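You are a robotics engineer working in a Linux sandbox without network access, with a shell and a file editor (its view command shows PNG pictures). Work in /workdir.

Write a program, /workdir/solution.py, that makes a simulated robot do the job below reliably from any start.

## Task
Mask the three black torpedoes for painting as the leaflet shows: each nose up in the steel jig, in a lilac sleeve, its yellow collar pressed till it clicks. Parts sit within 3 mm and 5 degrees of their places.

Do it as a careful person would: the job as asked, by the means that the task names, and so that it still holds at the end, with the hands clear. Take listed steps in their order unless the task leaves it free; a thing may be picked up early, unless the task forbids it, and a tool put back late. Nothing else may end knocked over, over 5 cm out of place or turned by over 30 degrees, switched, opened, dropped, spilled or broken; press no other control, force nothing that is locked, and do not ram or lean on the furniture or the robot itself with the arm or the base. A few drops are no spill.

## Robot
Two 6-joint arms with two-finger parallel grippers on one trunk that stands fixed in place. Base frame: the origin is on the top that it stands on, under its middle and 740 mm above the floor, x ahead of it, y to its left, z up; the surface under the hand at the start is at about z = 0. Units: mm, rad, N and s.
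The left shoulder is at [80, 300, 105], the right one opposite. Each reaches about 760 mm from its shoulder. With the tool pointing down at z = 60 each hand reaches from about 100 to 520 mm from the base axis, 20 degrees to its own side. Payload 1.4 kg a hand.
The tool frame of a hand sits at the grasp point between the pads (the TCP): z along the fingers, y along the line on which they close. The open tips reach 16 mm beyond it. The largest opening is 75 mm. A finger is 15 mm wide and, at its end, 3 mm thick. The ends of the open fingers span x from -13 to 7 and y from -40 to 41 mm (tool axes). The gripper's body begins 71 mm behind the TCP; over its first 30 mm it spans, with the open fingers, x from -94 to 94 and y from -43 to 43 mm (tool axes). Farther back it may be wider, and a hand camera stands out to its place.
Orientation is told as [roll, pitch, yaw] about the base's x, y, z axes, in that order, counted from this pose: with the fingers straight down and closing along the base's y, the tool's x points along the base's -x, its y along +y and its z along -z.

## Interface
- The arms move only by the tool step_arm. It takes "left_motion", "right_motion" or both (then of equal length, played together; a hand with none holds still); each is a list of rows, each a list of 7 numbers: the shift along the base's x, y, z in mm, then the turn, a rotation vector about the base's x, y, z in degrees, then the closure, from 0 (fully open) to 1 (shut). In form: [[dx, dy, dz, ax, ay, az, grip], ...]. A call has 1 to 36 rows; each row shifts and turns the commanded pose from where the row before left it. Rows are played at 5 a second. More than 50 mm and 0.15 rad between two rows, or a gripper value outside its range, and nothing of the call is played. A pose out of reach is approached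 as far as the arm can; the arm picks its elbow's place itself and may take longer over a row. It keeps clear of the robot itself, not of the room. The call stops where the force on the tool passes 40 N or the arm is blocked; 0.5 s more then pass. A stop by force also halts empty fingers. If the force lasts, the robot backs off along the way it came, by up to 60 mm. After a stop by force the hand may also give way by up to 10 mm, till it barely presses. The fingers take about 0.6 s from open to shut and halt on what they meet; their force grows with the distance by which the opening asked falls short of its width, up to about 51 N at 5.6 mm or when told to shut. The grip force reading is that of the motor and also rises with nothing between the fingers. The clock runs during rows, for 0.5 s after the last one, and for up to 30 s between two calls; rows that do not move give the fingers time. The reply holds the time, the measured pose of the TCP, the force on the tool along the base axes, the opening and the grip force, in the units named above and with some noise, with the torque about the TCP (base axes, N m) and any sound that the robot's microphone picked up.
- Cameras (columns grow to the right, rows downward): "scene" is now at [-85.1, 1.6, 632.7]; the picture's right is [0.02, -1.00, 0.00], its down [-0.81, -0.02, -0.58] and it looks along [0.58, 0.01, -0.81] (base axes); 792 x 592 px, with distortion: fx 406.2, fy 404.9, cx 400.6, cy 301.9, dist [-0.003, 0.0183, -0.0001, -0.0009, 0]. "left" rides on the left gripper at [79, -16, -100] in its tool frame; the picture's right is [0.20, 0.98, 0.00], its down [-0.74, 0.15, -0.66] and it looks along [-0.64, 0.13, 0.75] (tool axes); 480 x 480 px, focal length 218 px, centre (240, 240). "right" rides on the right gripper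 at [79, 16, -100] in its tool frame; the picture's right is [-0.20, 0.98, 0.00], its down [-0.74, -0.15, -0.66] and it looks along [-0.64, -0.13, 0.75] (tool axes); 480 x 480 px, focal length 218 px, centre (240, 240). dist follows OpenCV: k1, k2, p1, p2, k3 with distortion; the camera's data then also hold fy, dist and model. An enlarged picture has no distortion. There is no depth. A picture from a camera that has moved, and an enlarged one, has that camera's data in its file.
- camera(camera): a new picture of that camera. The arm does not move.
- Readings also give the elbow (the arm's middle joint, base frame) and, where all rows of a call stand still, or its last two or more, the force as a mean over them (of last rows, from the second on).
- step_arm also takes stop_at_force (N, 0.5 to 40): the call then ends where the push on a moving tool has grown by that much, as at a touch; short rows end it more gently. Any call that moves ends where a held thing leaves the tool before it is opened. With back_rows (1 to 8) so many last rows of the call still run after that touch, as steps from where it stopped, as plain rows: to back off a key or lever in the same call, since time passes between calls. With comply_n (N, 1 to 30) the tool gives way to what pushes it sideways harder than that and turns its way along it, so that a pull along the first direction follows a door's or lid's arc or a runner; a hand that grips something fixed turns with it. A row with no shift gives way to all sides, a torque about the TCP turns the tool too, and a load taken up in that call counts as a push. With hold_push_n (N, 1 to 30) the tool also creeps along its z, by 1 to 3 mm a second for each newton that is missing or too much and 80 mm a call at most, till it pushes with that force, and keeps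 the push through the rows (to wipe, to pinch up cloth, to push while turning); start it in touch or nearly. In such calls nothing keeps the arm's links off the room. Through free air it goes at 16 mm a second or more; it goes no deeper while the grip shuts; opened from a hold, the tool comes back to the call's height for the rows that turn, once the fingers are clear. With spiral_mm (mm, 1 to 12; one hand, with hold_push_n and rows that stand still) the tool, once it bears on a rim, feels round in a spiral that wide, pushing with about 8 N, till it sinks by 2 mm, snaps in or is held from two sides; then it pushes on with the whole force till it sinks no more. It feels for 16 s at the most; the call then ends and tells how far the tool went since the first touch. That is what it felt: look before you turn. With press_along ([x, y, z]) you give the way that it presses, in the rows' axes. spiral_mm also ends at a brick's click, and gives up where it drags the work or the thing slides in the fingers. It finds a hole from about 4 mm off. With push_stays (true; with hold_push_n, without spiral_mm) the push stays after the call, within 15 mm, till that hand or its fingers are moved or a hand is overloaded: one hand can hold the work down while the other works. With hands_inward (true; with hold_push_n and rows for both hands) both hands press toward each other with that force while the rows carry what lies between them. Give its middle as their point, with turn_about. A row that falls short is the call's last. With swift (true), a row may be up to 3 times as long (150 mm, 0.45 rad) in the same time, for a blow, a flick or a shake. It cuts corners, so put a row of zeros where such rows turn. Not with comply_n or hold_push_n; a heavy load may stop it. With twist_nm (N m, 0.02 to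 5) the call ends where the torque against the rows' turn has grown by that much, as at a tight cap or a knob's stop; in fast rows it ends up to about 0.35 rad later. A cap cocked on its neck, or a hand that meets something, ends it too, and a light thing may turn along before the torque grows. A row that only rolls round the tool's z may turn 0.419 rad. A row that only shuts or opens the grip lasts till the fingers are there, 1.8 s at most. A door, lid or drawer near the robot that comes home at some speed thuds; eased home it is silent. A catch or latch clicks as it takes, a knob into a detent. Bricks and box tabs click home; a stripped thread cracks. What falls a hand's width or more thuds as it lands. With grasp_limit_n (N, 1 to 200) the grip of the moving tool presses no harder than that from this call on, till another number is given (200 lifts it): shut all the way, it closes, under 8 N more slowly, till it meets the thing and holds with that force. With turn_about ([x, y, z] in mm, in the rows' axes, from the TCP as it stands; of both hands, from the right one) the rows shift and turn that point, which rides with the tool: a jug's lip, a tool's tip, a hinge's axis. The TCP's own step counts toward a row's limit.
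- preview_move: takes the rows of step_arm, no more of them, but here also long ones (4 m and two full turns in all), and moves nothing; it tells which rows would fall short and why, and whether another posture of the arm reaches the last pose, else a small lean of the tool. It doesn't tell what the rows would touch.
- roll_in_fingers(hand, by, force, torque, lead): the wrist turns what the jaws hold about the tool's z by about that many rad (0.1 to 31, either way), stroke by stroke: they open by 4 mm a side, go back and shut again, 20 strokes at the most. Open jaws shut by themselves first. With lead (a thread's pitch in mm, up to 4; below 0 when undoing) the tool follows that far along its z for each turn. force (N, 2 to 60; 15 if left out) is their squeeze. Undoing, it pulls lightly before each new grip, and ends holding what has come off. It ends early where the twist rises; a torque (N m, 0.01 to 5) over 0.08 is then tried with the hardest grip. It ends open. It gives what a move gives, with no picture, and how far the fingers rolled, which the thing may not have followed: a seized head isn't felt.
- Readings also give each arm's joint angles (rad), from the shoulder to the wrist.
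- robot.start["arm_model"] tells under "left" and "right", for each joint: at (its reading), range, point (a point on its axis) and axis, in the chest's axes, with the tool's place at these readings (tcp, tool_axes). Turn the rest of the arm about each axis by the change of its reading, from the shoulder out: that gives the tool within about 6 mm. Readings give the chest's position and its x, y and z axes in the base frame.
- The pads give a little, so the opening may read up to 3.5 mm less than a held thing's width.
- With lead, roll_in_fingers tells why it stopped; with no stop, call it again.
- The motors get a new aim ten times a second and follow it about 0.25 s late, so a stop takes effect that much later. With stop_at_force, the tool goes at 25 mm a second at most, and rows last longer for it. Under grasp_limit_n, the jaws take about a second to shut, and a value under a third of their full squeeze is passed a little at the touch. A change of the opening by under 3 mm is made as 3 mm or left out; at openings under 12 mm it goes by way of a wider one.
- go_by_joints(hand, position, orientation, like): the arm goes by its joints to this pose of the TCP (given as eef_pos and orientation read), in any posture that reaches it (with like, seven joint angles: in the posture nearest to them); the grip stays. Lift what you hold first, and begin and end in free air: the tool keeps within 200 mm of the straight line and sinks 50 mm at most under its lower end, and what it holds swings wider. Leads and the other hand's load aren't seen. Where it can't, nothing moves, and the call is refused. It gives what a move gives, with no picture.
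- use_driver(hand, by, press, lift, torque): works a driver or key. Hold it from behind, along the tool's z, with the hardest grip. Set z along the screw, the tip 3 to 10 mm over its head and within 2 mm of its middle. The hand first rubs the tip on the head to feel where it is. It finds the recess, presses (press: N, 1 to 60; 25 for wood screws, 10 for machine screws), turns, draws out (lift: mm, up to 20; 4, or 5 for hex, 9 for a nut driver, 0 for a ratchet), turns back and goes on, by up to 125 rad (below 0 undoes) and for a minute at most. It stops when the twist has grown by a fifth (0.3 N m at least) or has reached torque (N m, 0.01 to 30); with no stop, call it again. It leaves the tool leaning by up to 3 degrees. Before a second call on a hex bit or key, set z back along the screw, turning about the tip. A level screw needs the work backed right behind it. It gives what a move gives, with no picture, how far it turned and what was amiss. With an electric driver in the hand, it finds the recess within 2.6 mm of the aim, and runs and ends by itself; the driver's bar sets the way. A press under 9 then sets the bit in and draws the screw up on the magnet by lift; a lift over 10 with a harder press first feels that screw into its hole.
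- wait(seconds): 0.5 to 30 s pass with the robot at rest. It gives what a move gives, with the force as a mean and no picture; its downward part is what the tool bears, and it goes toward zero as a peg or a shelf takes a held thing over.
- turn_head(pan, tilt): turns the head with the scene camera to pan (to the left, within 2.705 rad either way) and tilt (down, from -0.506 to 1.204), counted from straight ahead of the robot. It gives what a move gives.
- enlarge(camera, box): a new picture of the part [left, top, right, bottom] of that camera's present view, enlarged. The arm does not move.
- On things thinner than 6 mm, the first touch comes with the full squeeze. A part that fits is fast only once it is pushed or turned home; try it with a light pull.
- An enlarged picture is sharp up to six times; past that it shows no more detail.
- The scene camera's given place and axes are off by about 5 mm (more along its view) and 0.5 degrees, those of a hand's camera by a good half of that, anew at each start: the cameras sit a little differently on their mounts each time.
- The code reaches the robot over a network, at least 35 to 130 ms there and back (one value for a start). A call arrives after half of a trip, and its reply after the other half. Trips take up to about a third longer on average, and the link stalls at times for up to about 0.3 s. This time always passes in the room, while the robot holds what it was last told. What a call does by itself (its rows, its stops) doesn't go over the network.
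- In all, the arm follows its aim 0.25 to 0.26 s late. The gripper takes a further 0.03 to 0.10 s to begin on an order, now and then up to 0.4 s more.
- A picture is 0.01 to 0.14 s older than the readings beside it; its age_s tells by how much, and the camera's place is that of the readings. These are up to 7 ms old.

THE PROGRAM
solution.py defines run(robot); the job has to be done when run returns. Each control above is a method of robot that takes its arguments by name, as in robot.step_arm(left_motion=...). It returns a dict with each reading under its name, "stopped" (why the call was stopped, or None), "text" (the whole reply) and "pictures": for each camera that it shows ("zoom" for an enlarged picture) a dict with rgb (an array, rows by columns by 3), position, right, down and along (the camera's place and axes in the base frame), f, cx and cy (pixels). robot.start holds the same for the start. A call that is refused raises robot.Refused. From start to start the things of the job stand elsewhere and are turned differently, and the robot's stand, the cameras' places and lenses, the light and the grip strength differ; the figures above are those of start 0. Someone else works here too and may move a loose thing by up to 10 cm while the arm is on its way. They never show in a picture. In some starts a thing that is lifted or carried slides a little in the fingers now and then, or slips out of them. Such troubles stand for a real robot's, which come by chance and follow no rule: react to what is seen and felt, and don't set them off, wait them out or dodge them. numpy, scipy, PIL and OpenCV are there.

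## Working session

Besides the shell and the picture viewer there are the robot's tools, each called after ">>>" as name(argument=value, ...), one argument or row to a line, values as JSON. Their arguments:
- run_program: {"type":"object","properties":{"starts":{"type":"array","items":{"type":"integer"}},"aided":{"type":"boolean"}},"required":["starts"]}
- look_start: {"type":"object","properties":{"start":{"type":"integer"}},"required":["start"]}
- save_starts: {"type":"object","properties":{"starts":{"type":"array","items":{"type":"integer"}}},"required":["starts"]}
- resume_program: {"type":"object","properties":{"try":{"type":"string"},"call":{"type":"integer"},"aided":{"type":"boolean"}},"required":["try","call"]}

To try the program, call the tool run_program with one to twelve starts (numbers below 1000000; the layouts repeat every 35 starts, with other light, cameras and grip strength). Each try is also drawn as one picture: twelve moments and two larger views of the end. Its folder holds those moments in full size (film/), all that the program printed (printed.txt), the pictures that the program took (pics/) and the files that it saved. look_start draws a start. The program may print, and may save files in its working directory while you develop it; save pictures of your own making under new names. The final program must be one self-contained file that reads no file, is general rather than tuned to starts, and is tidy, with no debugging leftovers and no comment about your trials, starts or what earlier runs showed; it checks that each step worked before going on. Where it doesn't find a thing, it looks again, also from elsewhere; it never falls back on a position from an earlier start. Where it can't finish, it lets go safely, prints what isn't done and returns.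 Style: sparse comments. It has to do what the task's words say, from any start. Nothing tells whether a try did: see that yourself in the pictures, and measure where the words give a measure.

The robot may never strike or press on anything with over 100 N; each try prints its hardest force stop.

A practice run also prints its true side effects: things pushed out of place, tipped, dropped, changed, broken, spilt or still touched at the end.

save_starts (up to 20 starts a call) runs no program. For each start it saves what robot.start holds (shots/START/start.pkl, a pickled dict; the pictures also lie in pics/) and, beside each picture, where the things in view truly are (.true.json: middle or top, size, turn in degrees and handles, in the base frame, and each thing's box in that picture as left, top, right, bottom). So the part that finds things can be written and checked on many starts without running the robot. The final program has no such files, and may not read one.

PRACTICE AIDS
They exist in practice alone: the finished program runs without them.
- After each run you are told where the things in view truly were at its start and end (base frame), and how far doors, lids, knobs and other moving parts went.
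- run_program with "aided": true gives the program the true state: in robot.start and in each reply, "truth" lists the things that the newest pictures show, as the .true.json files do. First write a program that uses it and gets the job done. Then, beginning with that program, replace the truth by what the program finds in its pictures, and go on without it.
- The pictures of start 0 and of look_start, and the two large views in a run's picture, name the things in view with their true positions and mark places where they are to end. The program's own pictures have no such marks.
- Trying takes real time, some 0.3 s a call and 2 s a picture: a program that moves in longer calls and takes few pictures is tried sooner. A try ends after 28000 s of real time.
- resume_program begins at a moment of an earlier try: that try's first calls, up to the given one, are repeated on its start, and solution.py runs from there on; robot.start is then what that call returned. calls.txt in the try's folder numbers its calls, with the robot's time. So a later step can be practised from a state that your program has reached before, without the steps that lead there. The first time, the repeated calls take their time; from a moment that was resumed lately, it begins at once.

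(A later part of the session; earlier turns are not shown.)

```bash
cd /workdir && cat src/h_fitting.py src/i_job.py
```

```text
# ---------------------------------------------------------------- fitting a part

class Fitting:
    """Brings the part in a hand home. Heights are those of its foot over its seat."""

    def __init__(self, hand, index):
        self.hand, self.kind = hand, hand.held.kind
        self.stack = hand.bench.stacks[index]
        self.seat, self.mouth = hand.bench.seat(self.kind, index)
        self.hover = self.mouth + HOVER[self.kind.name]
        _, self.heading = hand.plan_placing(self.kind, index, inv(hand.held.pose))

    @property
    def foot(self):
        return (self.hand.pose @ self.hand.held.pose)[:3, 3]

    @property
    def offset(self):
        return carry(inv(self.seat), self.foot)

    def tool_at(self, height, aside=(0, 0)):
        held = self.hand.held.pose
        axes = tool_axes(self.heading, np.arccos(-held[2, 2]))
        axes = turn_between(axes @ held[:3, 2], self.seat[:3, 2]) @ axes
        return pose_of(carry(self.seat, [*aside, height]) - axes @ held[:3, 3], axes)

    def locate(self, afresh):
        if self.kind is not TORPEDO:
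            bare = 140 if self.kind is COLLAR else 110
            self.hand.anchor(self.stack["torpedo"], section(TORPEDO.shape, bare, 200), afresh)
        elif not self.hand.sight_jig() and afresh:
            raise Trouble("the jig is not where it was")
        self.hand.measure_held(afresh)

    def lower(self, height, step):
        self.hand.slide(self.tool_at(height), step)

    def centre(self, height, within, tries):
        self.hand.settle(self.tool_at(height), self.foot, (within, 2, 1), tries)

    def feel_for_the_bore(self):
        """Circles the tail on the socket's rim under a light push."""
        thrust = self.hand.thrust(-3 * Z, self.foot)
        for radius in (1.5, 3, 4.5):
            if self.offset[2] > self.mouth - 4:
                circle = [self.tool_at(self.mouth - 2, xy) for xy in lathe([(0, radius)])[::6, :2]]
                self.hand.follow(self.hand.joints_for(np.array(circle)), thrust=thrust)

    def enter(self):
        """Starts the part into its socket or over the nose."""
        for _ in range(3):
            self.locate(afresh=True)
            self.hand.way_out = self.tool_at(self.hover)
            self.lower(self.mouth + 7, 5)
            self.locate(afresh=False)
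            self.centre(self.mouth + 4, 0.5 if self.kind is TORPEDO else 1.2, 3)
            self.lower(self.mouth - (7 if self.kind is TORPEDO else 16), 2.5)
            if self.kind is TORPEDO:
                self.feel_for_the_bore()
            if self.offset[2] < self.mouth - (4 if self.kind is TORPEDO else 10):
                return
            self.lower(self.hover, 5)
        raise Trouble(f"the {self.kind.name} does not go on")

    def complete(self):
        hand = self.hand
        hand.travel(self.tool_at(self.hover))
        self.enter()
        self.lower(12, 6)
        self.lower(3, 2.5)
        if self.offset[2] > 12:
            raise Trouble(f"the {self.kind.name} sticks short of its place")
        hand.held, hand.way_out = None, retreat_from(hand.pose, self.kind)
        self.stack[self.kind.name] = Part(self.kind, self.seat)
        hand.withdraw()


def plan_press(hand, index):
    """The cost of the best way to press a collar, and the tool's axes in it."""
    options = []
    reach = norm(hand.bench.socket(index)[:3, 3] - hand.chain.base)
    for tilt in (24, 18, 30, 36, 44, 52):
        axes = tool_axes(0, tilt * DEG)
        on_top = pose_of(COLLAR.length * Z - axes @ FINGERTIP, axes)
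        cost, heading = hand.plan_placing(COLLAR, index, on_top)
        options.append((cost + abs(tilt - 24) / 8 + reach / 150, tool_axes(heading, tilt * DEG)))
    return min(options, key=lambda option: option[0])


def press(hand, index, axes, most):
    """Pushes on the collar's top, a fingertip on each side of the nose, ever harder till it clicks.

    Under a light push, it then draws the torpedo plumb in its socket's play.
    """
    torpedo, clicks = hand.bench.stacks[index]["torpedo"], hand.clicks
    top = carry(torpedo.pose, (COLLAR_SEAT + COLLAR.length) * Z)

    def tool_at(tip):
        return pose_of(tip - axes @ FINGERTIP, axes)

    hand.travel(tool_at(top + 40 * Z))
    hand.grip(17)
    hand.way_out = tool_at(top + 45 * Z)
    hand.slide(tool_at(top + 24 * Z), 5)
    hand.anchor(torpedo, section(TORPEDO.shape, 153, 200))
    hand.settle(tool_at(top + 20 * Z), top, (0.8, 3, 1), 3)
    hand.slide(tool_at(top + 2 * Z), 3)
    plumb = aim = (hand.tip - hand.bench.sway(index))[:2]
    for newtons in range(4, most + 1, 4):
        if hand.clicks > clicks or norm(hand.tip - top) > 12:
            break
        hand.push(tool_at(np.r_[aim, hand.tip[2]]), -newtons * Z, top)
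        aim = aim + 0.7 * (plumb - hand.tip[:2])
    hand.slide(tool_at(np.r_[plumb, hand.tip[2]]), 1, hand.thrust(-3 * Z, top))
    hand.withdraw()


def plan_removal(hand, index):
    """The way to take a loose collar off with a level hand, which can then tip it right over."""
    collar = hand.bench.stacks[index]["collar"]
    hold = pose_of([-8, 0, COLLAR.length / 2], tool_axes(0, 98 * DEG))
    cost, heading = hand.plan_placing(COLLAR, index, hold)
    at = pose_of(collar.ends[0], turn(heading * Z)) @ hold
    return Plan(cost, hand, collar, hold, at, shifted(at, 45 * Z), shifted(at, 50 * Z))



# ---------------------------------------------------------------- the job

class Job:
    STEPS, SETBACKS_IN_A_ROW = 60, 6

    def __init__(self, robot):
        self.bench = Bench(robot)
        self.setbacks = (Trouble, robot.Refused, np.linalg.LinAlgError)
        left, right = self.hands = [Hand(robot, side, self.bench) for side in ("left", "right")]
        left.other, right.other = right, left
        self.clicked, self.presses = set(), [0] * len(SOCKETS)
        self.tried, self.fittings = [], 0

    @property
    def holder(self):
        return next((hand for hand in self.hands if hand.held), None)

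    def clear_hands(self):
        for hand in self.hands:
            if not hand.risen:
                hand.rise()
            elif hand.closed or hand.way_out is not None:
                hand.withdraw()
        for hand in self.hands:
            hand.park()

    def take_stock(self):
        self.clear_hands()
        for hand in self.hands:
            if hand.mount is hand.bracket:
                hand.find_fingers()
        if self.bench.jig is None:
            self.bench.face_the_jig()
        self.bench.survey([hand.held for hand in self.hands if hand.held])
        self.clicked -= set(self.bench.lacking(COLLAR))
        self.seek()

    def seek(self):
        """Looks for missing parts with the hands' cameras, and past the arms in other postures."""
        for outward, hand in itertools.product((-35, 65, 15), self.hands):
            if any(self.bench.missing(kind) > 0 for kind in KINDS) and not self.holder:
                hand.other.park()
                hand.calibrate()
                hand.travel(hand.stance(outward, 260, 235, 27))
                for camera in (self.bench, hand):
                    self.bench.search(camera, camera.look())
        for hand in self.hands:
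            hand.park()

    def plan(self, parts):
        """The best plan for a hand that knows its errors; grasps that have failed come last."""
        def cost(plan):
            return plan.cost + 12 * sum(
                norm(difference(plan.at, at) * [1, 1, 1, 50, 50, 50]) < 20 for at in self.tried)

        while True:
            plans = [plan for hand in self.hands for plan in hand.plans(parts)]
            if not plans:
                raise Trouble(f"no {parts[0].kind.name} is within reach")
            plan = min(plans, key=cost)
            plan.hand.other.park()
            if plan.hand.calibrated:
                return plan
            plan.hand.calibrate()

    def fetch(self, kind):
        parts = [part for part in self.bench.loose if part.kind is kind]
        if not parts:
            raise Trouble(f"a {kind.name} is nowhere to be seen")
        plan = self.plan(parts)
        if not plan.part.upright:
            plan.hand.examine(plan)
            plan = self.plan([plan.part])
        self.tried.append(plan.at)
        self.fittings = 0
        plan.hand.pick(plan)

    def fit_part(self, kind):
        if not self.holder:
            self.fetch(kind)
        hand = self.holder
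        cost, index = hand.best_socket(kind, inv(hand.held.pose))
        self.fittings += 1
        if hand.held.kind is kind and cost < REGRASP and self.fittings <= 2:
            with self.listening(hand, index):
                Fitting(hand, index).complete()
        else:
            hand.put_down()

    def press_collar(self, index):
        cost, axes, hand = min(((*plan_press(hand, index), hand) for hand in self.hands),
                               key=lambda option: option[0])
        if cost == np.inf:
            raise Trouble("the collar cannot be reached for pressing")
        hand.calibrate()
        with self.listening(hand, index):
            press(hand, index, axes, 4 if index in self.clicked else 32)

    def turn_collar_over(self, index):
        """A collar that has tumbled looks the same upside down, but cannot click."""
        plan = min((plan_removal(hand, index) for hand in self.hands), key=lambda plan: plan.cost)
        if plan.cost == np.inf:
            raise Trouble("the collar cannot be reached for turning over")
        plan.hand.calibrate()
        plan.hand.pick(plan)
        plan.hand.put_down(TIPPING_OVER)

    @contextmanager
    def listening(self, hand, index):
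        clicks = hand.clicks
        try:
            yield
        finally:
            if hand.clicks > clicks:
                self.clicked.add(index)

    def faults(self, index):
        stack = self.bench.stacks[index]
        faults = [f"no {kind.name}" for kind in KINDS if kind.name not in stack]
        if "collar" in stack and index not in self.clicked:
            faults.append("the collar has not clicked")
        if "collar" in stack and norm(self.bench.sway(index)[:2]) > 2:
            faults.append("the torpedo leans")
        return faults

    def step(self):
        """Does the next thing; returns whether there was any left."""
        self.take_stock()
        for index, stack in enumerate(self.bench.stacks):
            if len(stack) == len(KINDS) and self.faults(index) and self.presses[index] < 8:
                self.presses[index] += 1
                if self.presses[index] % 3 or index in self.clicked:
                    self.press_collar(index)
                else:
                    self.turn_collar_over(index)
                return True
        for kind in KINDS:
            if self.bench.lacking(kind):
                self.fit_part(kind)
                return True
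        return False

    def work(self):
        setbacks = 0
        for _ in range(self.STEPS):
            try:
                if setbacks == self.SETBACKS_IN_A_ROW or not self.step():
                    return
                setbacks = 0
            except self.setbacks as setback:
                print(setback)
                setbacks += 1

    def leave(self):
        """Sets down what is still held, clears the hands and tells what is not done."""
        for _ in range(4):
            try:
                self.clear_hands()
                if not self.holder:
                    break
                self.holder.put_down()
            except self.setbacks as setback:
                print(setback)
        faults = [f"{name} socket: {', '.join(self.faults(index))}"
                  for index, name in enumerate(("right", "middle", "left")) if self.faults(index)]
        print("Not done: " + "; ".join(faults) if faults else "All three torpedoes are masked.")


def run(robot):
    job = Job(robot)
    job.work()
    job.leave()
```

```bash
cd /workdir && cat src/d_bench.py
```

```text
# ---------------------------------------------------------------- the bench

class Part:
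    def __init__(self, kind, pose, match=1.0):
        self.kind, self.pose, self.match = kind, pose, match

    @classmethod
    def centred(cls, kind, middle, axes):
        return cls(kind, pose_of(middle, axes) @ pose_of(-kind.length / 2 * Z))

    @property
    def ends(self):
        return carry(self.pose, [0 * Z, self.kind.length * Z])

    @property
    def middle(self):
        return self.ends.mean(0)

    @property
    def slope(self):
        return abs(self.pose[2, 2])

    @property
    def upright(self):
        return self.slope > 0.9

    @property
    def ground(self):
        """The height of what it rests on."""
        return self.pose[2, 3] if self.upright else self.middle[2] - self.kind.radius

    @property
    def shape(self):
        """What shows of it: a standing torpedo has its tail in a block."""
        sunk = self.kind is TORPEDO and self.upright
        return section(self.kind.shape, 52 if sunk else -1, 200)


def lying_axes(axis):
    """Axes of a lying part, x downward."""
    down = unit(axis * axis[2] - Z)
    return np.array([down, np.cross(axis, down), axis]).T


class Bench:
    """What the scene camera knows: the jig, what is stacked in its sockets, and the loose parts."""

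    def __init__(self, robot):
        self.robot = robot
        self.lens = View(robot.start["pictures"]["scene"])
        self.correction = np.eye(4)
        self.jig, self.back = None, None
        self.stacks = [{} for _ in SOCKETS]
        self.loose, self.in_hand, self.stands = [], [], []

    def look(self, points=None):
        return View(snap(self.robot, "scene", self.lens, points), self.correction)

    def turn_head(self, pan, tilt):
        self.robot.turn_head(pan=float(pan), tilt=float(tilt))
        self.correction = np.eye(4)
        self.lens = View(self.robot.camera(camera="scene")["pictures"]["scene"])

    def socket(self, index, height=SOCKET_TOP):
        return self.jig @ pose_of([0, SOCKETS[index], height])

    def seat(self, kind, index):
        """Where a part belongs, and the height over that at which it starts to go on."""
        if kind is TORPEDO:
            return self.socket(index, SOCKET_FLOOR), SOCKET_TOP - SOCKET_FLOOR
        height = SLEEVE_SEAT if kind is SLEEVE else COLLAR_SEAT
        return self.stacks[index]["torpedo"].pose @ pose_of(height * Z), TORPEDO.length - height

    def sway(self, index):
        """How far a torpedo stands off its socket's axis at the collar's top."""
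        top, plumb = (COLLAR_SEAT + COLLAR.length) * Z, self.socket(index, SOCKET_FLOOR)
        return carry(self.stacks[index]["torpedo"].pose, top) - carry(plumb, top)

    def lacking(self, kind):
        return [k for k, stack in enumerate(self.stacks) if kind.name not in stack]

    def ready_for(self, kind):
        behind = {k for earlier in KINDS[:KINDS.index(kind)] for k in self.lacking(earlier)}
        return [k for k in self.lacking(kind) if k not in behind]

    def missing(self, kind):
        """How many parts of a kind are not accounted for."""
        known = sum(part.kind is kind for part in self.loose + self.in_hand)
        return len(self.lacking(kind)) - known

    @property
    def parts(self):
        return self.loose + [part for stack in self.stacks for part in stack.values()]

    def face_the_jig(self):
        """Turns the head to the jig and corrects the camera so that the jig stands level."""
        for pan in (0, -0.5, 0.5, -1, 1):
            self.turn_head(pan, 0.9)
            found = self.find_jig(spread_of(8, [0.7, 0.7, 3]))
            if found is not None:
                break
        else:
            raise Trouble("the jig was not found")
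        self.turn_head(heading_of(found[:3, 3] - self.lens.place), 0.9)
        found = self.check_jig(found, spread_of(8, 0.7))
        if found is None:
            raise Trouble("the jig was lost from sight")
        level = twist(np.r_[0, 0, 0, turn_of(turn_between(found[:3, 2], Z))], self.lens.place)
        middle = (level @ found)[:3, 3]
        ray = middle - self.lens.place
        self.correction = shifted(level, ray * (BOARD_Z - middle[2]) / ray[2])
        self.lens.pose = self.correction @ self.lens.pose
        self.jig = self.correction @ found
        self.back = self.jig[0, 3] + 160

    @property
    def jig_shape(self):
        return JIG[:4] + [bore for bore, stack in zip(JIG[4:], self.stacks) if not stack]

    def check_jig(self, pose, spread):
        view = self.look(around(carry(pose, JIG[0].points), 35))
        found = fit(view, self.jig_shape, fit(view, self.jig_shape, pose, spread).pose, spread)
        return found.pose if found.match > 0.5 else None

    def find_jig(self, spread):
        """Looks for brass spots in a row at the sockets' pitch."""
        view = self.look()
        spots = view.at_height(yellow_spots(view), BOARD_Z + (JIG_TOP + SOCKET_TOP) / 2)
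        rows = [(norm(a + c - 2 * b) + abs(norm(c - a) - np.ptp(SOCKETS)), b, c - a)
                for a, b, c in itertools.permutations(spots[norm(spots, axis=1) < 750], 3)
                if c[1] > a[1]]
        for misfit, middle, along in sorted(rows, key=lambda row: row[0])[:4]:
            if misfit < 25:
                guess = pose_of([*middle[:2], BOARD_Z], turn((heading_of(along) - np.pi / 2) * Z))
                found = self.check_jig(guess, spread)
                if found is not None:
                    return found
        return None

    def survey(self, in_hand):
        level = spread_of([6, 6, 0], [0, 0, 3])
        jig = self.check_jig(self.jig, level)
        jig = self.find_jig(level) if jig is None else jig
        if jig is None:
            raise Trouble("the jig was lost from sight")
        self.jig, self.in_hand = jig, in_hand
        self.stacks = [self.inspect(index) for index in range(len(SOCKETS))]
        view = self.look()
        self.loose = [part for part in self.loose if is_still_there(view, part)]
        self.search(self, view)

    def inspect(self, index):
        """The parts in a socket, by name."""
        seat = self.socket(index, SOCKET_FLOOR)
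        view = self.look(around(carry(seat, [20 * Z, 190 * Z]), 22))
        lean = spread_of([0.2, 0.2, 0.3], [1.5, 1.5, 0])
        pivot = self.socket(index, 25)[:3, 3]
        nose = fit(view, section(TORPEDO.shape, 155, 200), seat, lean, pivot)
        bare = fit(view, section(TORPEDO.shape, 50, 200), seat, lean, pivot)
        if bare.match > 0.8:
            return {"torpedo": Part(TORPEDO, bare.pose)}
        if nose.match < 0.5:
            return {}
        stack, play = {}, spread_of([0.7, 0.7, 6], 0.7)
        for kind, height in ((SLEEVE, SLEEVE_SEAT), (COLLAR, COLLAR_SEAT)):
            found = fit(view, kind.shape, nose.pose @ pose_of(height * Z), play)
            if found.match > 0.5:
                stack[kind.name] = Part(kind, found.pose)
        if stack or bare.match > 0.5:
            stack["torpedo"] = Part(TORPEDO, nose.pose)
        return stack

    def search(self, camera, view):
        """Looks for the missing parts in a view; of doubtful finds, the best are kept."""
        for kind in KINDS:
            wanted, found = max(0, self.missing(kind)), []
            for guesses in itertools.islice(self.guesses(view, kind), wanted + 4 if wanted else 0):
                part = self.check_guesses(camera, [self.grounded(view, guess) for guess in guesses])
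                new = all(norm(part.middle - other.middle) > 12 for other in self.parts + found)
                if new and part.match > 0.6:
                    found.append(part)
                if sum(part.match > 0.85 for part in found) == wanted:
                    break
            self.loose += sorted(found, key=lambda part: -part.match)[:wanted]
        for part in self.loose:
            new = all(norm(pose[:3, 3] - part.ends[0]) > 5 for pose, _ in self.stands)
            if new and part.upright and part.kind.name in STANDS:
                self.stands.append((pose_of(part.ends[0]), STANDS[part.kind.name]))

    @staticmethod
    def check_guesses(camera, guesses):
        view = camera.look(around([guess.ends for guess in guesses], 25))
        return max((settled_fit(view, guess) for guess in guesses),
                   key=lambda part: part.match + (0.1 if part.upright else -0.1 * part.slope))

    def within_reach(self, points):
        return (points[..., 0] > 0) & (points[..., 0] < self.back) & (abs(points[..., 1]) < 750)

    def grounded(self, view, part):
        """A part guessed at the board's height, moved along the line of sight onto its ground."""
        base = min(part.ends, key=lambda end: end[2]) if part.slope > 0.1 else part.middle
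        ray = base - view.place
        for rise, middle, half in LEVELS:
            by = ray * rise / ray[2]
            if (abs(carry(inv(self.jig), base + by)[:2] - middle) < half).all():
                break
        return Part(part.kind, shifted(part.pose, by))

    def laid_flat(self, part):
        """Where a fallen part is if it lies level, as the scene camera sees it."""
        foot, top = self.lens.at_height(self.lens.pixel(part.ends), BOARD_Z + part.kind.radius)
        flat = Part.centred(part.kind, (foot + top) / 2, lying_axes(unit(top - foot)))
        return self.grounded(self.lens, flat)

    def guesses(self, view, kind):
        """For each patch of the kind's colour, best first, the ways that a part might be there."""
        blank = np.ones(view.rgb.shape[:2], np.float32)
        for part in self.parts:
            blot(blank, view, carry(part.pose, part.kind.shape[0].points))
        for piece in JIG[1:4]:
            blot(blank, view, carry(self.jig, piece.points))
        if kind is COLLAR:
            for spot in yellow_spots(view, blank):
                flat, rolled = (view.at_height(spot, BOARD_Z + z) for z in (7, kind.radius))
                if self.within_reach(flat):
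                    ways = [lying_axes(turn(a * DEG * Z) @ X) for a in range(0, 180, 20)]
                    yield ([Part(kind, pose_of(flat - 7 * Z))]
                           + [Part.centred(kind, rolled, way) for way in ways])
            return
        spots = carry(self.jig, box(range(-190, 131, 40), range(-360, 361, 40), [0]))
        spots = view.pixel(spots[view.shows(spots)])
        board = sample(view.colours, spots[None]) if len(spots) > 20 else view.colours
        dark, yellow, lilac = cv2.split(view.colours - np.median(board, (0, 1)))
        mask = np.clip((dark - 2.3) * (abs(yellow) < 0.8) if kind is TORPEDO else lilac - 0.3, 0, 1)
        while True:
            merit, best = max((best_rod(view, mask, blank, kind, upright, self.within_reach)
                               for upright in (True, False)), key=lambda rod: rod[0])
            if merit < 0.35:
                return
            spot = view.pixel(best.middle)
            _, rival = best_rod(view, mask, blank, kind, not best.upright,
                                lambda centres: norm(view.pixel(centres) - spot, axis=1) < 12)
            lying, standing = sorted((best, rival), key=lambda part: part.upright)
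            yield [standing, *look_alikes(view, lying)]
            blot(blank, view, carry(best.pose, kind.shape[0].points))

    def obstacles(self, without=()):
        """Boxes (pose, half sizes) and rods (ends, radius) to keep clear of."""
        boxes, rods = [(pose_of(-500 * Z), [np.inf, np.inf, 500]), *BASE_PLATES], [HEAD_POLE]
        if self.jig is None:
            return boxes, rods
        boxes += [(self.jig @ pose_of([*middle, top - 50]), [*half, 50])
                  for top, middle, half in LEVELS[:2]]
        boxes += [(pose_of([self.back + 100, self.jig[1, 3], 0]), [100, 260, 280]), *self.stands]
        rods += [([self.socket(k, z)[:3, 3] for z in (20, 36)], 14) for k in range(len(SOCKETS))]
        for part in self.parts:
            if part not in without:
                inset = min(part.kind.radius - 2, part.kind.length / 2 - 1) * part.pose[:3, 2]
                rods.append((part.ends + [inset, -inset], part.kind.radius + 1))
        return boxes, rods


def yellow_spots(view, blank=1.0):
    """Middles of the yellow patches, the yellowest first; a lower level adds the pale ones."""
    yellow = (view.colours[..., YELLOW] - np.median(view.colours[..., YELLOW])) * blank
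    spots = []
    for level in (1.4, 1.15):
        mask = cv2.morphologyEx((yellow > level).astype(np.uint8), cv2.MORPH_CLOSE, np.ones((3, 3)))
        count, labels, stats, _ = cv2.connectedComponentsWithStats(mask)
        for k in sorted((k for k in range(1, count) if 8 < stats[k, 4] < 900),
                        key=lambda k: -yellow[labels == k].mean()):
            spot = stats[k, :2] + (stats[k, 2:4] - 1) / 2
            if all(norm(spot - other) > 4 for other in spots):
                spots.append(spot)
    return np.reshape(spots[:30], (-1, 2))


def blot(image, view, points):
    hull = cv2.convexHull(view.pixel(points).round().astype(np.int32))
    cv2.fillConvexPoly(image, hull, 0)
    cv2.polylines(image, [hull], True, 0, 2)


def best_rod(view, mask, blank, kind, upright, allowed):
    """The standing or lying part that covers the mask best, and its merit."""
    sunk = 48 if upright and kind is TORPEDO else 0
    middle, length = (kind.length + sunk) / 2, kind.length - sunk
    centres = view.at_height(np.argwhere(mask * blank > 0.6)[:, ::-1],
                             BOARD_Z + (middle if upright else kind.radius))
    centres = centres[allowed(centres)]
    centres = centres[::1 + len(centres) // 12000]
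    best = (-1.0, Part(kind, np.eye(4)))
    axes = [Z] if upright else [turn(a * DEG * Z) @ X for a in range(0, 180, 5)]
    for axis in axes if len(centres) else []:
        side = (kind.radius + 4) * unit(np.cross(axis, centres - view.place))[:, None]
        line = centres[:, None] + np.linspace(-0.46, 0.46, 10)[:, None] * length * axis
        beyond = centres[:, None] + np.outer([-1, 1], axis) * (length / 2 + kind.radius + 3)
        inside = sample(mask * blank, view.pixel(line)).mean(1)
        outside = sample(mask, view.pixel(np.hstack([line + side, line - side, beyond]))).mean(1)
        k = np.argmax(inside - outside)
        if inside[k] - outside[k] > best[0]:
            pose = pose_of(centres[k] - middle * axis, np.eye(3) if upright else lying_axes(axis))
            best = (inside[k] - outside[k], Part(kind, pose))
    return best


def look_alikes(view, part):
    """A lying part either way round, level or with one end propped up towards the camera."""
    ray = part.middle - view.place
    across = unit(np.cross(ray, part.pose[:3, 2]))
    for degrees in (0, 15, -15, 30, -30):
        pose = twist(np.r_[0, 0, 0, degrees * DEG * across], part.middle) @ part.pose
        pose = shifted(pose, ray / ray[2] * abs(pose[2, 2]) * part.kind.length / 2)
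        for way in either_way(part.kind, pose):
            yield Part(part.kind, pose_of(way[:3, 3], lying_axes(way[:3, 2])))


def settled_fit(view, part):
    """Fits a part that stands or lies at rest."""
    if part.upright:
        lean = 0.7 if part.kind is TORPEDO else 0.2
        spread, pivot = spread_of([4, 4, 0.5], [lean, lean, 0]), part.ends[0]
    else:
        sizes = ([1, 5, 5], [8, 1, 0]) if part.kind is COLLAR else ([4, 5, 8], [3, 3, 0])
        spread, pivot = spread_of(*sizes, part.pose[:3, :3]), part.middle
    found = fit(view, part.shape, part.pose, spread, pivot)
    return Part(part.kind, found.pose, found.match * found.seen)


def is_still_there(view, part):
    found = settled_fit(view, part)
    return found.match > (0.65 if part.upright else 0.85) and norm(found.middle - part.middle) < 1.5
```

```bash
cd /workdir && cat src/g_hand.py; grep -n -A45 'PRESS right 1 32' runs/028_start93/dev.txt | cut -c1-220
```

```text
# ---------------------------------------------------------------- hands at the bench

Plan = namedtuple("Plan", "cost hand part hold at standoff lift")
# The card sleeve and the soft collar have to stay round in the grip.
SQUEEZE = {"torpedo": 35, "sleeve": 6, "collar": 2}
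HOVER = {"torpedo": 32, "sleeve": 22, "collar": 20}
# Ways to hold a part: the tool's angle to its axis, the TCP's place along and behind it, a cost.
STANDING = {"torpedo": [(45, 110, 0, 0), (50, 105, 0, 0.2), (56, 96, 0, 1.5), (62, 90, 0, 3)],
            "sleeve": [(45, 78, 0, 0), (52, 78, 0, 0.3), (35, 82, 0, 0.5), (60, 78, 0, 1.5),
                       (20, 86, 0, 3)],
            "collar": [(24, 19.5, 3, 0), (30, 19.3, 4, 0.7), (15, 19.5, 1, 1), (36, 18.8, 5, 1.5),
                       (44, 18, 6.5, 3), (52, 17, 8, 4), (0, 19.5, -2, 3), (-20, 18.3, -6, 4)]}
LYING = {"torpedo": [(70, 88, 11.5, 0), (64, 89, 11.5, 0.5)],
         "sleeve": [(70, 62, 9.5, 0), (64, 62, 9.5, 0.5), (66, 86, 9.5, 1.5)],
         "collar": [(70, 9, 8, 0), (64, 10, 8, 0.5)]}
GRIP_SPOTS = {"torpedo": (20, 50, 68, 86, 104, 122, 140), "sleeve": (12, 30, 49, 68, 86),
              "collar": (6,)}
# Angles from upright at which to let go of a part on the board, with their costs.
RESTING, TIPPING_OVER = {0: 0, 90: 5, 70: 30}, {134: 0, 128: 3, 123: 6}
# The cost of having to put a part down and take it anew.
REGRASP = 40


def ways_to_hold(part):
    """The good holds, and for a fallen part those that only serve to get it into the open."""
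    kind = part.kind
    if part.upright:
        return STANDING[kind.name]
    awkward = [(tilt, height, 19 - kind.radius, 4 + abs(height - kind.length / 2) / 12)
               for tilt in (64, 75, 90, 110, 128) for height in GRIP_SPOTS[kind.name]]
    return LYING[kind.name] + awkward


def opening_for(part):
    return 2 * part.kind.radius + (22 if part.upright else 13)


def retreat_from(pose, kind):
    """The pose from which the hand comes in to a standing part, and to which it leaves."""
    ahead = unit(np.cross(pose[:3, 1], Z))
    return shifted(pose, 48 * Z - 8 * ahead if kind is COLLAR else 25 * Z - 42 * ahead)


class Hand(Arm):
    """An arm that finds its way by what its camera sees of the bench."""

    def __init__(self, robot, side, bench):
        super().__init__(robot, side)
        self.bench, self.other = bench, None
        self.held, self.way_out = None, None
        self.risen = self.calibrated = False

    def space(self, gap, without=(), held=None, ground=-np.inf):
        return Space(self, self.other, self.bench.obstacles(without), gap, held, ground)

    def travel(self, goal):
        """Goes round what is in the way; the local correction does not hold at the far end."""
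        self.follow(self.space(self.gap, held=self.held).route(self.local @ goal), rest=2)
        self.local = np.eye(4)

    def stance(self, outward, radius, height, tilt):
        heading = np.sign(self.chain.base[1]) * outward * DEG
        return pose_of(self.chain.base * [1, 1, 0] + turn(heading * Z) @ [radius, 0, height],
                       tool_axes(heading, tilt * DEG))

    def park(self):
        goal = self.stance(20, 225, 330, 52)
        if norm(difference(goal, self.pose)[:3]) > 30:
            self.travel(goal)
        if self.astray:
            self.restate_aim()

    def rise(self):
        """Straight up out of whatever the hand starts among; the wrist has to tilt for that."""
        start = self.pose
        outward = turn(self.q[0] * Z) @ X
        self.risen = True
        top = pose_of([*start[:2, 3], 320], turn(50 * DEG * np.cross(outward, Z)) @ start[:3, :3])
        way = between(start, top, 4)
        self.follow(self.joints_for(np.array([*way[:7], *way[8:-1:5], top])), rest=0)

    def withdraw(self):
        """Gets out from among the parts, with open fingers unless they hold one."""
        way_out, self.way_out = self.way_out, None
        self.relax()
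        if self.held and (self.dropped or self.gap < 1.2 * self.held.kind.radius):
            self.held = None
        if not self.held and self.closed:
            self.grip(min(self.gap + 23, self.OPENING))
        if way_out is not None:
            self.slide(way_out, 8)

    def find_fingers(self):
        """Measures where the camera truly sits on the hand."""
        view = self.look(carry(self.pose, box((-40, 10), (-60, 60), (-30, 22))))
        found = fit(view, fingers(self.gap), self.pose, spread_of(4, 0.3), view.place)
        if found.match < 0.45:
            raise Trouble(f"the {self.side} camera does not show the fingers")
        self.mount = inv(found.pose) @ view.pose

    def sight_jig(self):
        """Measures the hand's true pose against the jig; False if it should show and does not."""
        view = self.look()
        spread = spread_of(3, 1) if self.sightings else spread_of(10, 4)
        found = fit(view, self.bench.jig_shape, self.bench.jig, spread, view.place)
        found = fit(view, self.bench.jig_shape, found.pose, spread_of(3, 1), self.pose[:3, 3])
        if found.match > 0.5 and found.seen > 0.14:
            self.learn(self.bench.jig @ inv(found.pose) @ self.pose, found.spread)
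        return found.match > 0.5 or found.seen < 0.2

    def calibrate(self):
        if self.calibrated:
            return
        jig = self.bench.jig[:3, 3]
        ahead = heading_of(jig - self.chain.base)
        spots = [(70, 265, 0, 38), (30, 190, 15, 42), (70, 150, -15, 30), (120, 265, 0, 38),
                 (80, 230, 20, 42), (80, 230, -20, 42), (160, 265, 0, 38), (130, 200, 0, 35)]
        for back, z, aside, tilt in spots:
            heading = ahead + aside * DEG
            goal = pose_of(jig + turn(heading * Z) @ [-back, 0, z - jig[2]],
                           tool_axes(heading, tilt * DEG))
            if len(self.sightings) < 3 and self.space(self.gap).cost_of([goal]) < 3:
                self.travel(goal)
                self.sight_jig()
        if not self.sightings:
            raise Trouble(f"the {self.side} camera does not show the jig")
        self.calibrated = True

    def anchor(self, part, shape, needed=True):
        """Corrects the hand's pose by where its camera sees a part of known pose."""
        low, high = max(shape[0].spans[0][0], 0), min(shape[0].spans[-1][1], part.kind.length)
        view = self.look(around(carry(part.pose, [low * Z, high * Z]), part.kind.radius + 14))
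        found = fit(view, shape, part.pose, spread_of([3, 3, 2], 0.4), self.pose[:3, 3])
        if found.match > 0.45:
            self.local = part.pose @ inv(found.pose) @ self.local
        elif needed:
            raise Trouble(f"the {part.kind.name} is not where it was")

    def examine(self, plan):
        """A fallen part may lie on something: a close look tells its height and slope."""
        part = plan.part
        self.grip(self.OPENING)
        self.travel(plan.standoff)
        view = self.look(around(part.ends, 50))
        ray = unit(part.middle - self.bench.lens.place)
        # What the scene camera cannot tell: how near the part is, and which end is nearer.
        unseen = np.column_stack([np.r_[12 * ray, 0 * Z],
                                  np.r_[0 * Z, 9 * DEG * np.cross(ray, part.pose[:3, 2])]])
        spread = spread_of(3, [2, 2, 0], part.pose[:3, :3])
        fits = [fit(view, part.shape, pose, wide, part.middle)
                for pose in either_way(part.kind, part.pose)
                for wide in (2 * spread, np.hstack([spread, unseen]))]
        found = max(fits, key=lambda candidate: candidate.match)
        found = fit(view, part.shape, found.pose, spread, part.middle)
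        if found.match < 0.55:
            raise Trouble(f"the {part.kind.name} is not where it was")
        if found.pose[:3, 2] @ part.pose[:3, 2] < 0:
            part.pose = part.pose @ end_for_end(part.kind)
        flat = self.bench.laid_flat(part)
        part.pose = pose_of(found.pose[:3, 3], lying_axes(found.pose[:3, 2]))
        if (part.ends - flat.ends)[:, 2].max() < 10:
            part.pose = flat.pose

    def plan_placing(self, kind, index, hold):
        """The cost and the heading of the best way to put a part on, held in that way."""
        seat, mouth = self.bench.seat(kind, index)
        space = self.space(2 * kind.radius + 18, without=self.bench.stacks[index].values())
        ahead = heading_of(seat[:3, 3] - self.chain.base)
        sight = heading_of(seat[:3, 3] - self.bench.lens.place)
        options = []
        for heading in ahead + np.arange(-36, 37, 12) * DEG:
            home = seat @ spun(heading - heading_of(seat[:3, 0])) @ hold
            way = [shifted(home, (mouth + HOVER[kind.name]) * Z), home, retreat_from(home, kind)]
            blind = max(0, 32 - abs(heading - sight) / DEG) / 10
            options.append((space.cost_of(way) + blind ** 2, heading))
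        return min(options)

    def best_socket(self, kind, hold):
        """Cost and index; the farthest comes first, so that no hand has to reach over a part."""
        held_too_low = hold[2, 3] < 0.38 * kind.length
        order = sorted([] if held_too_low else self.bench.ready_for(kind),
                       key=lambda k: -norm(self.bench.socket(k)[:3, 3] - self.chain.base))
        return min(((self.plan_placing(kind, k, hold)[0] + 5 * rank, k)
                    for rank, k in enumerate(order)), default=(np.inf, None))

    def grasps(self, part, way):
        """The cost, the hold and the tool's pose of each grasp of a part in one way."""
        tilt, height, back, cost = way
        hold = pose_of([-back, 0, height], tool_axes(0, tilt * DEG))
        if part.upright:
            ahead = heading_of(part.middle - self.chain.base) - heading_of(part.pose[:3, 0])
            return [(cost + aside ** 2 / 2, hold, part.pose @ spun(ahead + aside) @ hold)
                    for aside in np.arange(-120, 121, 15) * DEG]
        reverse = end_for_end(part.kind) @ hold
        ends = [(hold, hold), (reverse if part.kind is TORPEDO else hold, reverse)]
        return [(cost + abs(lean) / 5, held, part.pose @ spun(lean * DEG) @ taken)
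                for held, taken in ends for lean in (0, -15, 15)]

    def plans(self, parts, most=np.inf):
        """The ways to take one of the parts to a socket, by grasps up to a cost."""
        placings = {}
        for part in parts:
            kind = part.kind
            space = self.space(opening_for(part), without=[part], ground=part.ground)
            for way in ways_to_hold(part):
                for cost, hold, at in self.grasps(part, way):
                    standoff = retreat_from(at, kind) if part.upright else shifted(at, 50 * Z)
                    lift = shifted(at, (68 if kind is TORPEDO else 40) * Z)
                    cost += space.cost_of([standoff, at, lift]) if cost <= most else np.inf
                    if cost < np.inf:
                        key = hold.tobytes()
                        if key not in placings:
                            placings[key] = min(self.best_socket(kind, hold)[0], REGRASP)
                        yield Plan(cost + placings[key], self, part, hold, at, standoff, lift)

    def pick(self, plan):
        part, at = plan.part, plan.at
        width = 2 * part.kind.radius
        self.grip(opening_for(part))
        self.travel(plan.standoff)
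        self.anchor(part, part.shape)
        self.slide(plan.standoff)
        self.way_out = plan.standoff
        low = part.kind is COLLAR or not part.upright
        near = shifted(at, 6 * Z) if low else at
        self.slide(near, 7)
        self.anchor(part, part.shape)
        if low:
            self.settle(near, within=(1, 2, 1), tries=2)
            self.slide(at, 2)
        self.settle(at, within=(0.9, 0.8 if low else 2, 1), tries=4)
        self.grip(0, SQUEEZE[part.kind.name])
        if not 0.65 * width < self.gap < width + 2:
            raise Trouble(f"the {part.kind.name} is not between the fingers")
        self.held, self.dropped = Part(part.kind, inv(self.pose) @ at @ inv(plan.hold)), False
        self.held.pose[1, 3] -= carry(self.held.pose, plan.hold[2, 3] * Z)[1]
        self.bench.loose = [other for other in self.bench.loose if other is not part]
        self.way_out = plan.lift
        self.slide(plan.lift, 6)
        self.way_out = None

    def ways_down(self, pitches):
        """For each way to rest the held part before the jig, its cost and the tool's way."""
        kind, ways = self.held.kind, {}
        space = self.space(44, held=self.held, ground=BOARD_Z)
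        spots = carry(self.bench.jig, box((-150, -100), range(-300, 301, 60), [2]))
        for spot, pitch in itertools.product(spots[abs(spots[:, 1]) < 200], pitches):
            found = []
            for heading in np.arange(0, 360, 30) * DEG if pitch or kind is not TORPEDO else []:
                axes = turn(heading * Z) @ turn(pitch * DEG * Y)
                middle = spot + abs(axes[2]) @ [kind.radius, 0, kind.length / 2] * Z
                part = Part.centred(kind, middle, axes)
                at = part.pose @ inv(self.held.pose)
                away = shifted(at, 50 * Z) if pitch else retreat_from(at, kind)
                way = [shifted(at, 45 * Z), at, away]
                cost = space.cost_of(way) + pitches[pitch]
                if cost < np.inf:
                    found.append((part, (cost, way)))
            ways.update(sorted(found, key=lambda item: item[1][0])[:None if pitch else 1])
        return ways

    def put_down(self, pitches=RESTING):
        """Sets the held part down, if possible so that it can be taken well again."""
        ways = self.ways_down(pitches)
        if not ways:
            raise Trouble(f"there is no room to put the {self.held.kind.name} down")
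        again = dict.fromkeys(ways, 2 * REGRASP)
        for hand in (self, self.other):
            for plan in hand.plans(ways, most=2):
                again[plan.part] = min(again[plan.part], plan.cost)
        above, at, away = ways[min(ways, key=lambda part: ways[part][0] + again[part])][1]
        self.travel(above)
        self.way_out = above
        self.slide(shifted(at, 8 * Z))
        self.slide(at, 2)
        self.held, self.way_out = None, away
        self.withdraw()

    def measure_held(self, afresh):
        """Finds the part in the fingers, by the hand's camera and then the scene camera."""
        kind, tool = self.held.kind, self.pose
        top = kind.length + 1 if kind is COLLAR else inv(self.held.pose)[2, 3] - 18
        # Close over its socket, a torpedo's tail cannot be told from the dark bore.
        shape = section(squeezed(kind, self.gap), 10 if kind is TORPEDO and not afresh else -1, top)
        ends = around(carry(tool @ self.held.pose, [0 * Z, top * Z]), kind.radius + 18)
        spreads = ([size * spread_of([3, 0.5, 3], [0.7, 3, 0.7], tool[:3, :3]) for size in (1, 2.5)]
                   if afresh else [spread_of(0.4, 0.2)])
        view = self.look(ends)
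        expected = self.pose @ self.held.pose
        fits = [fit(view, shape, expected, spread, tool[:3, 3]) for spread in spreads]
        near = fits[-1] if fits[-1].match > fits[0].match + 0.04 else fits[0]
        if near.match < 0.4:
            raise Trouble(f"the {kind.name} does not show in the fingers")
        far = fit(self.bench.look(ends), shape, near.pose, near.spread, tool[:3, 3], 0.2)
        self.held.pose = inv(self.pose) @ (far if far.match > 0.4 else near).pose

251:[336 429s] PRESS right 1 32 tilt 30 sway [0.7 0.1 0.0]
252-[338 435s]    grip (17,) gap 16.7 N 0.0
253-[339 437s]    slid [ 2.0  1.3 22.3] F [3.2 0.8 1.9] gap 16.7 
254-[340 437s]        fit anchor 1.00 1.00 [-1.1 -0.3  0.5 -0.0 -0.0  0.0]
255-[343 441s]    slid [1.6 1.0 1.1] F [2.3 1.4 2.9] gap 16.7 
256-[344 443s]    push 4 [ 1.0 -0.7 -0.3] F [-1.0  0.4  4.7] gap 16.7 
257-[345 444s]    push 8 [ 1.4  0.1 -0.6] F [ 0.2 -0.6 10.1] gap 16.7 
258-[346 446s]    push 12 [ 1.4 -0.3 -1.1] F [-0.5 -1.1 14.0] gap 16.7 
259-[347 447s]    push 16 [ 1.2 -0.6 -2.9] F [ 0.0  0.1 19.1] gap 16.7 
260-[348 448s]    !! None ['heard: snap']
261-[348 448s]    push 20 [ 0.6 -0.6 -8.4] F [ 0.7  0.0 20.3] gap 16.7 
262-[349 451s]    slid [ 6.3  2.3 -1.2] F [1.5 0.6 8.1] gap 16.7 
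263-[351 453s]    grip (39.7,) gap 39.7 N 0.0
264-[352 455s]    slid [ 1.8  1.4 43.2] F [-3.5 -1.9 -3.4] gap 39.7 
265-[352 455s] CHECKPOINT step
266-[359 459s] SURVEY 0.5s [ 340.6 -157.3] c[ 206 -422   16]
267-[359 459s]    stacks s 57.3 t 16.0[0.8 0.2] | s 56.8 c 152.9  t 16.0[3.2 2.0] | s 56.0 c 153.1  t 16.0[0.4 0.2]
268-[359 459s] PRESS right 1 4 tilt 30 sway [ 3.2  2.0 -0.0]
269-[361 465s]    grip (17,) gap 16.7 N 0.1
270-[362 467s]    slid [ 4.1  3.1 22.3] F [3.8 1.3 2.9] gap 16.7 
271-[363 467s]        fit anchor 1.00 1.00 [-1.1  0.0  0.4  0.0 -0.0  0.0]
272-[366 471s]    slid [4.6 3.0 0.1] F [3.8 1.5 3.0] gap 16.7 
273-[367 473s]    push 4 [ 1.7 -0.5 -1.3] F [1.3 0.9 7.7] gap 16.7 
274-[368 474s]    slid [ 1.5  1.3 -1.5] F [3.2 1.9 6.5] gap 16.7 
275-[370 477s]    grip (39.7,) gap 39.7 N 0.1
276-[371 479s]    slid [ 2.7  1.9 44.0] F [-3.4 -2.6 -4.3] gap 39.7 
277-[371 479s] CHECKPOINT step
278-[378 483s] SURVEY 0.5s [ 340.6 -157.3] c[ 206 -422   16]
279-[378 483s]    stacks s 57.2 t 16.0[0.7 0.2] | s 56.3 c 153.0  t 16.0[-0.1 -0.3] | s 56.1 c 153.1  t 16.0[0.4 0.2]
280-[378 483s] PLAN 0.7s cost 0.9 right collar [ 205.8 -422.1   16.0] tilt 24 head 5
281-[379 486s]    grip (45.4,) gap 45.6 N 0.0
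282-[381 490s]        fit anchor 0.99 1.00 [ 0.3 -5.7 -0.6 -0.2  0.1 -0.0]
283-[384 493s]        fit anchor 0.99 1.00 [ 0.2  1.2 -0.0 -0.1  0.1 -0.0]
284-[390 501s]    grip (0, 2) gap 18.4 N 3.5
285-[391 503s] CHECKPOINT fit
286-[391 503s] FIT collar [ 341.5 -222.2  153.4] head 15
287-[393 510s]        fit anchor 0.98 1.00 [ 0.4 -0.4 -0.1 -0.1 -0.0 -0.0]
288-[394 510s]        fit measure_held 0.78 1.00 [-0.7 -0.4  0.2 -0.4  0.4 -0.1]
289-[394 510s]        fit measure_held 0.79 1.00 [-0.6 -0.4  0.1 -0.8  0.4 -0.5]
290-[395 510s]        fit measure_held 0.56 1.00 [-0.6 -0.1  0.4  0.1 -0.0  0.0]
291-[395 510s]        held: tcp in part [-1.9  0.1 20.0] tilt 24.6
292-[395 510s]    locate [-2.2 -0.4 48.0] mouth 17.4 lean [1.2 0.4] F [ 0.9 -1.0  2.0] gap 18.4 
293-[396 512s]    lower 38 [ 1.6 -0.6 36.5] mouth 5.9 lean [-0.1 -0.2] F [3.0 0.7 3.5] gap 18.4 
294-[397 512s]        fit anchor 0.89 1.00 [ 0.1 -0.7 -0.0 -0.1 -0.0  0.0]
295-[398 512s]        fit measure_held 0.76 1.00 [ 0.0 -0.0 -0.0 -0.0 -0.0 -0.0]
296-[399 512s]        fit measure_held 0.56 1.00 [ 0.1  0.0 -0.0  0.0 -0.0 -0.0]
```

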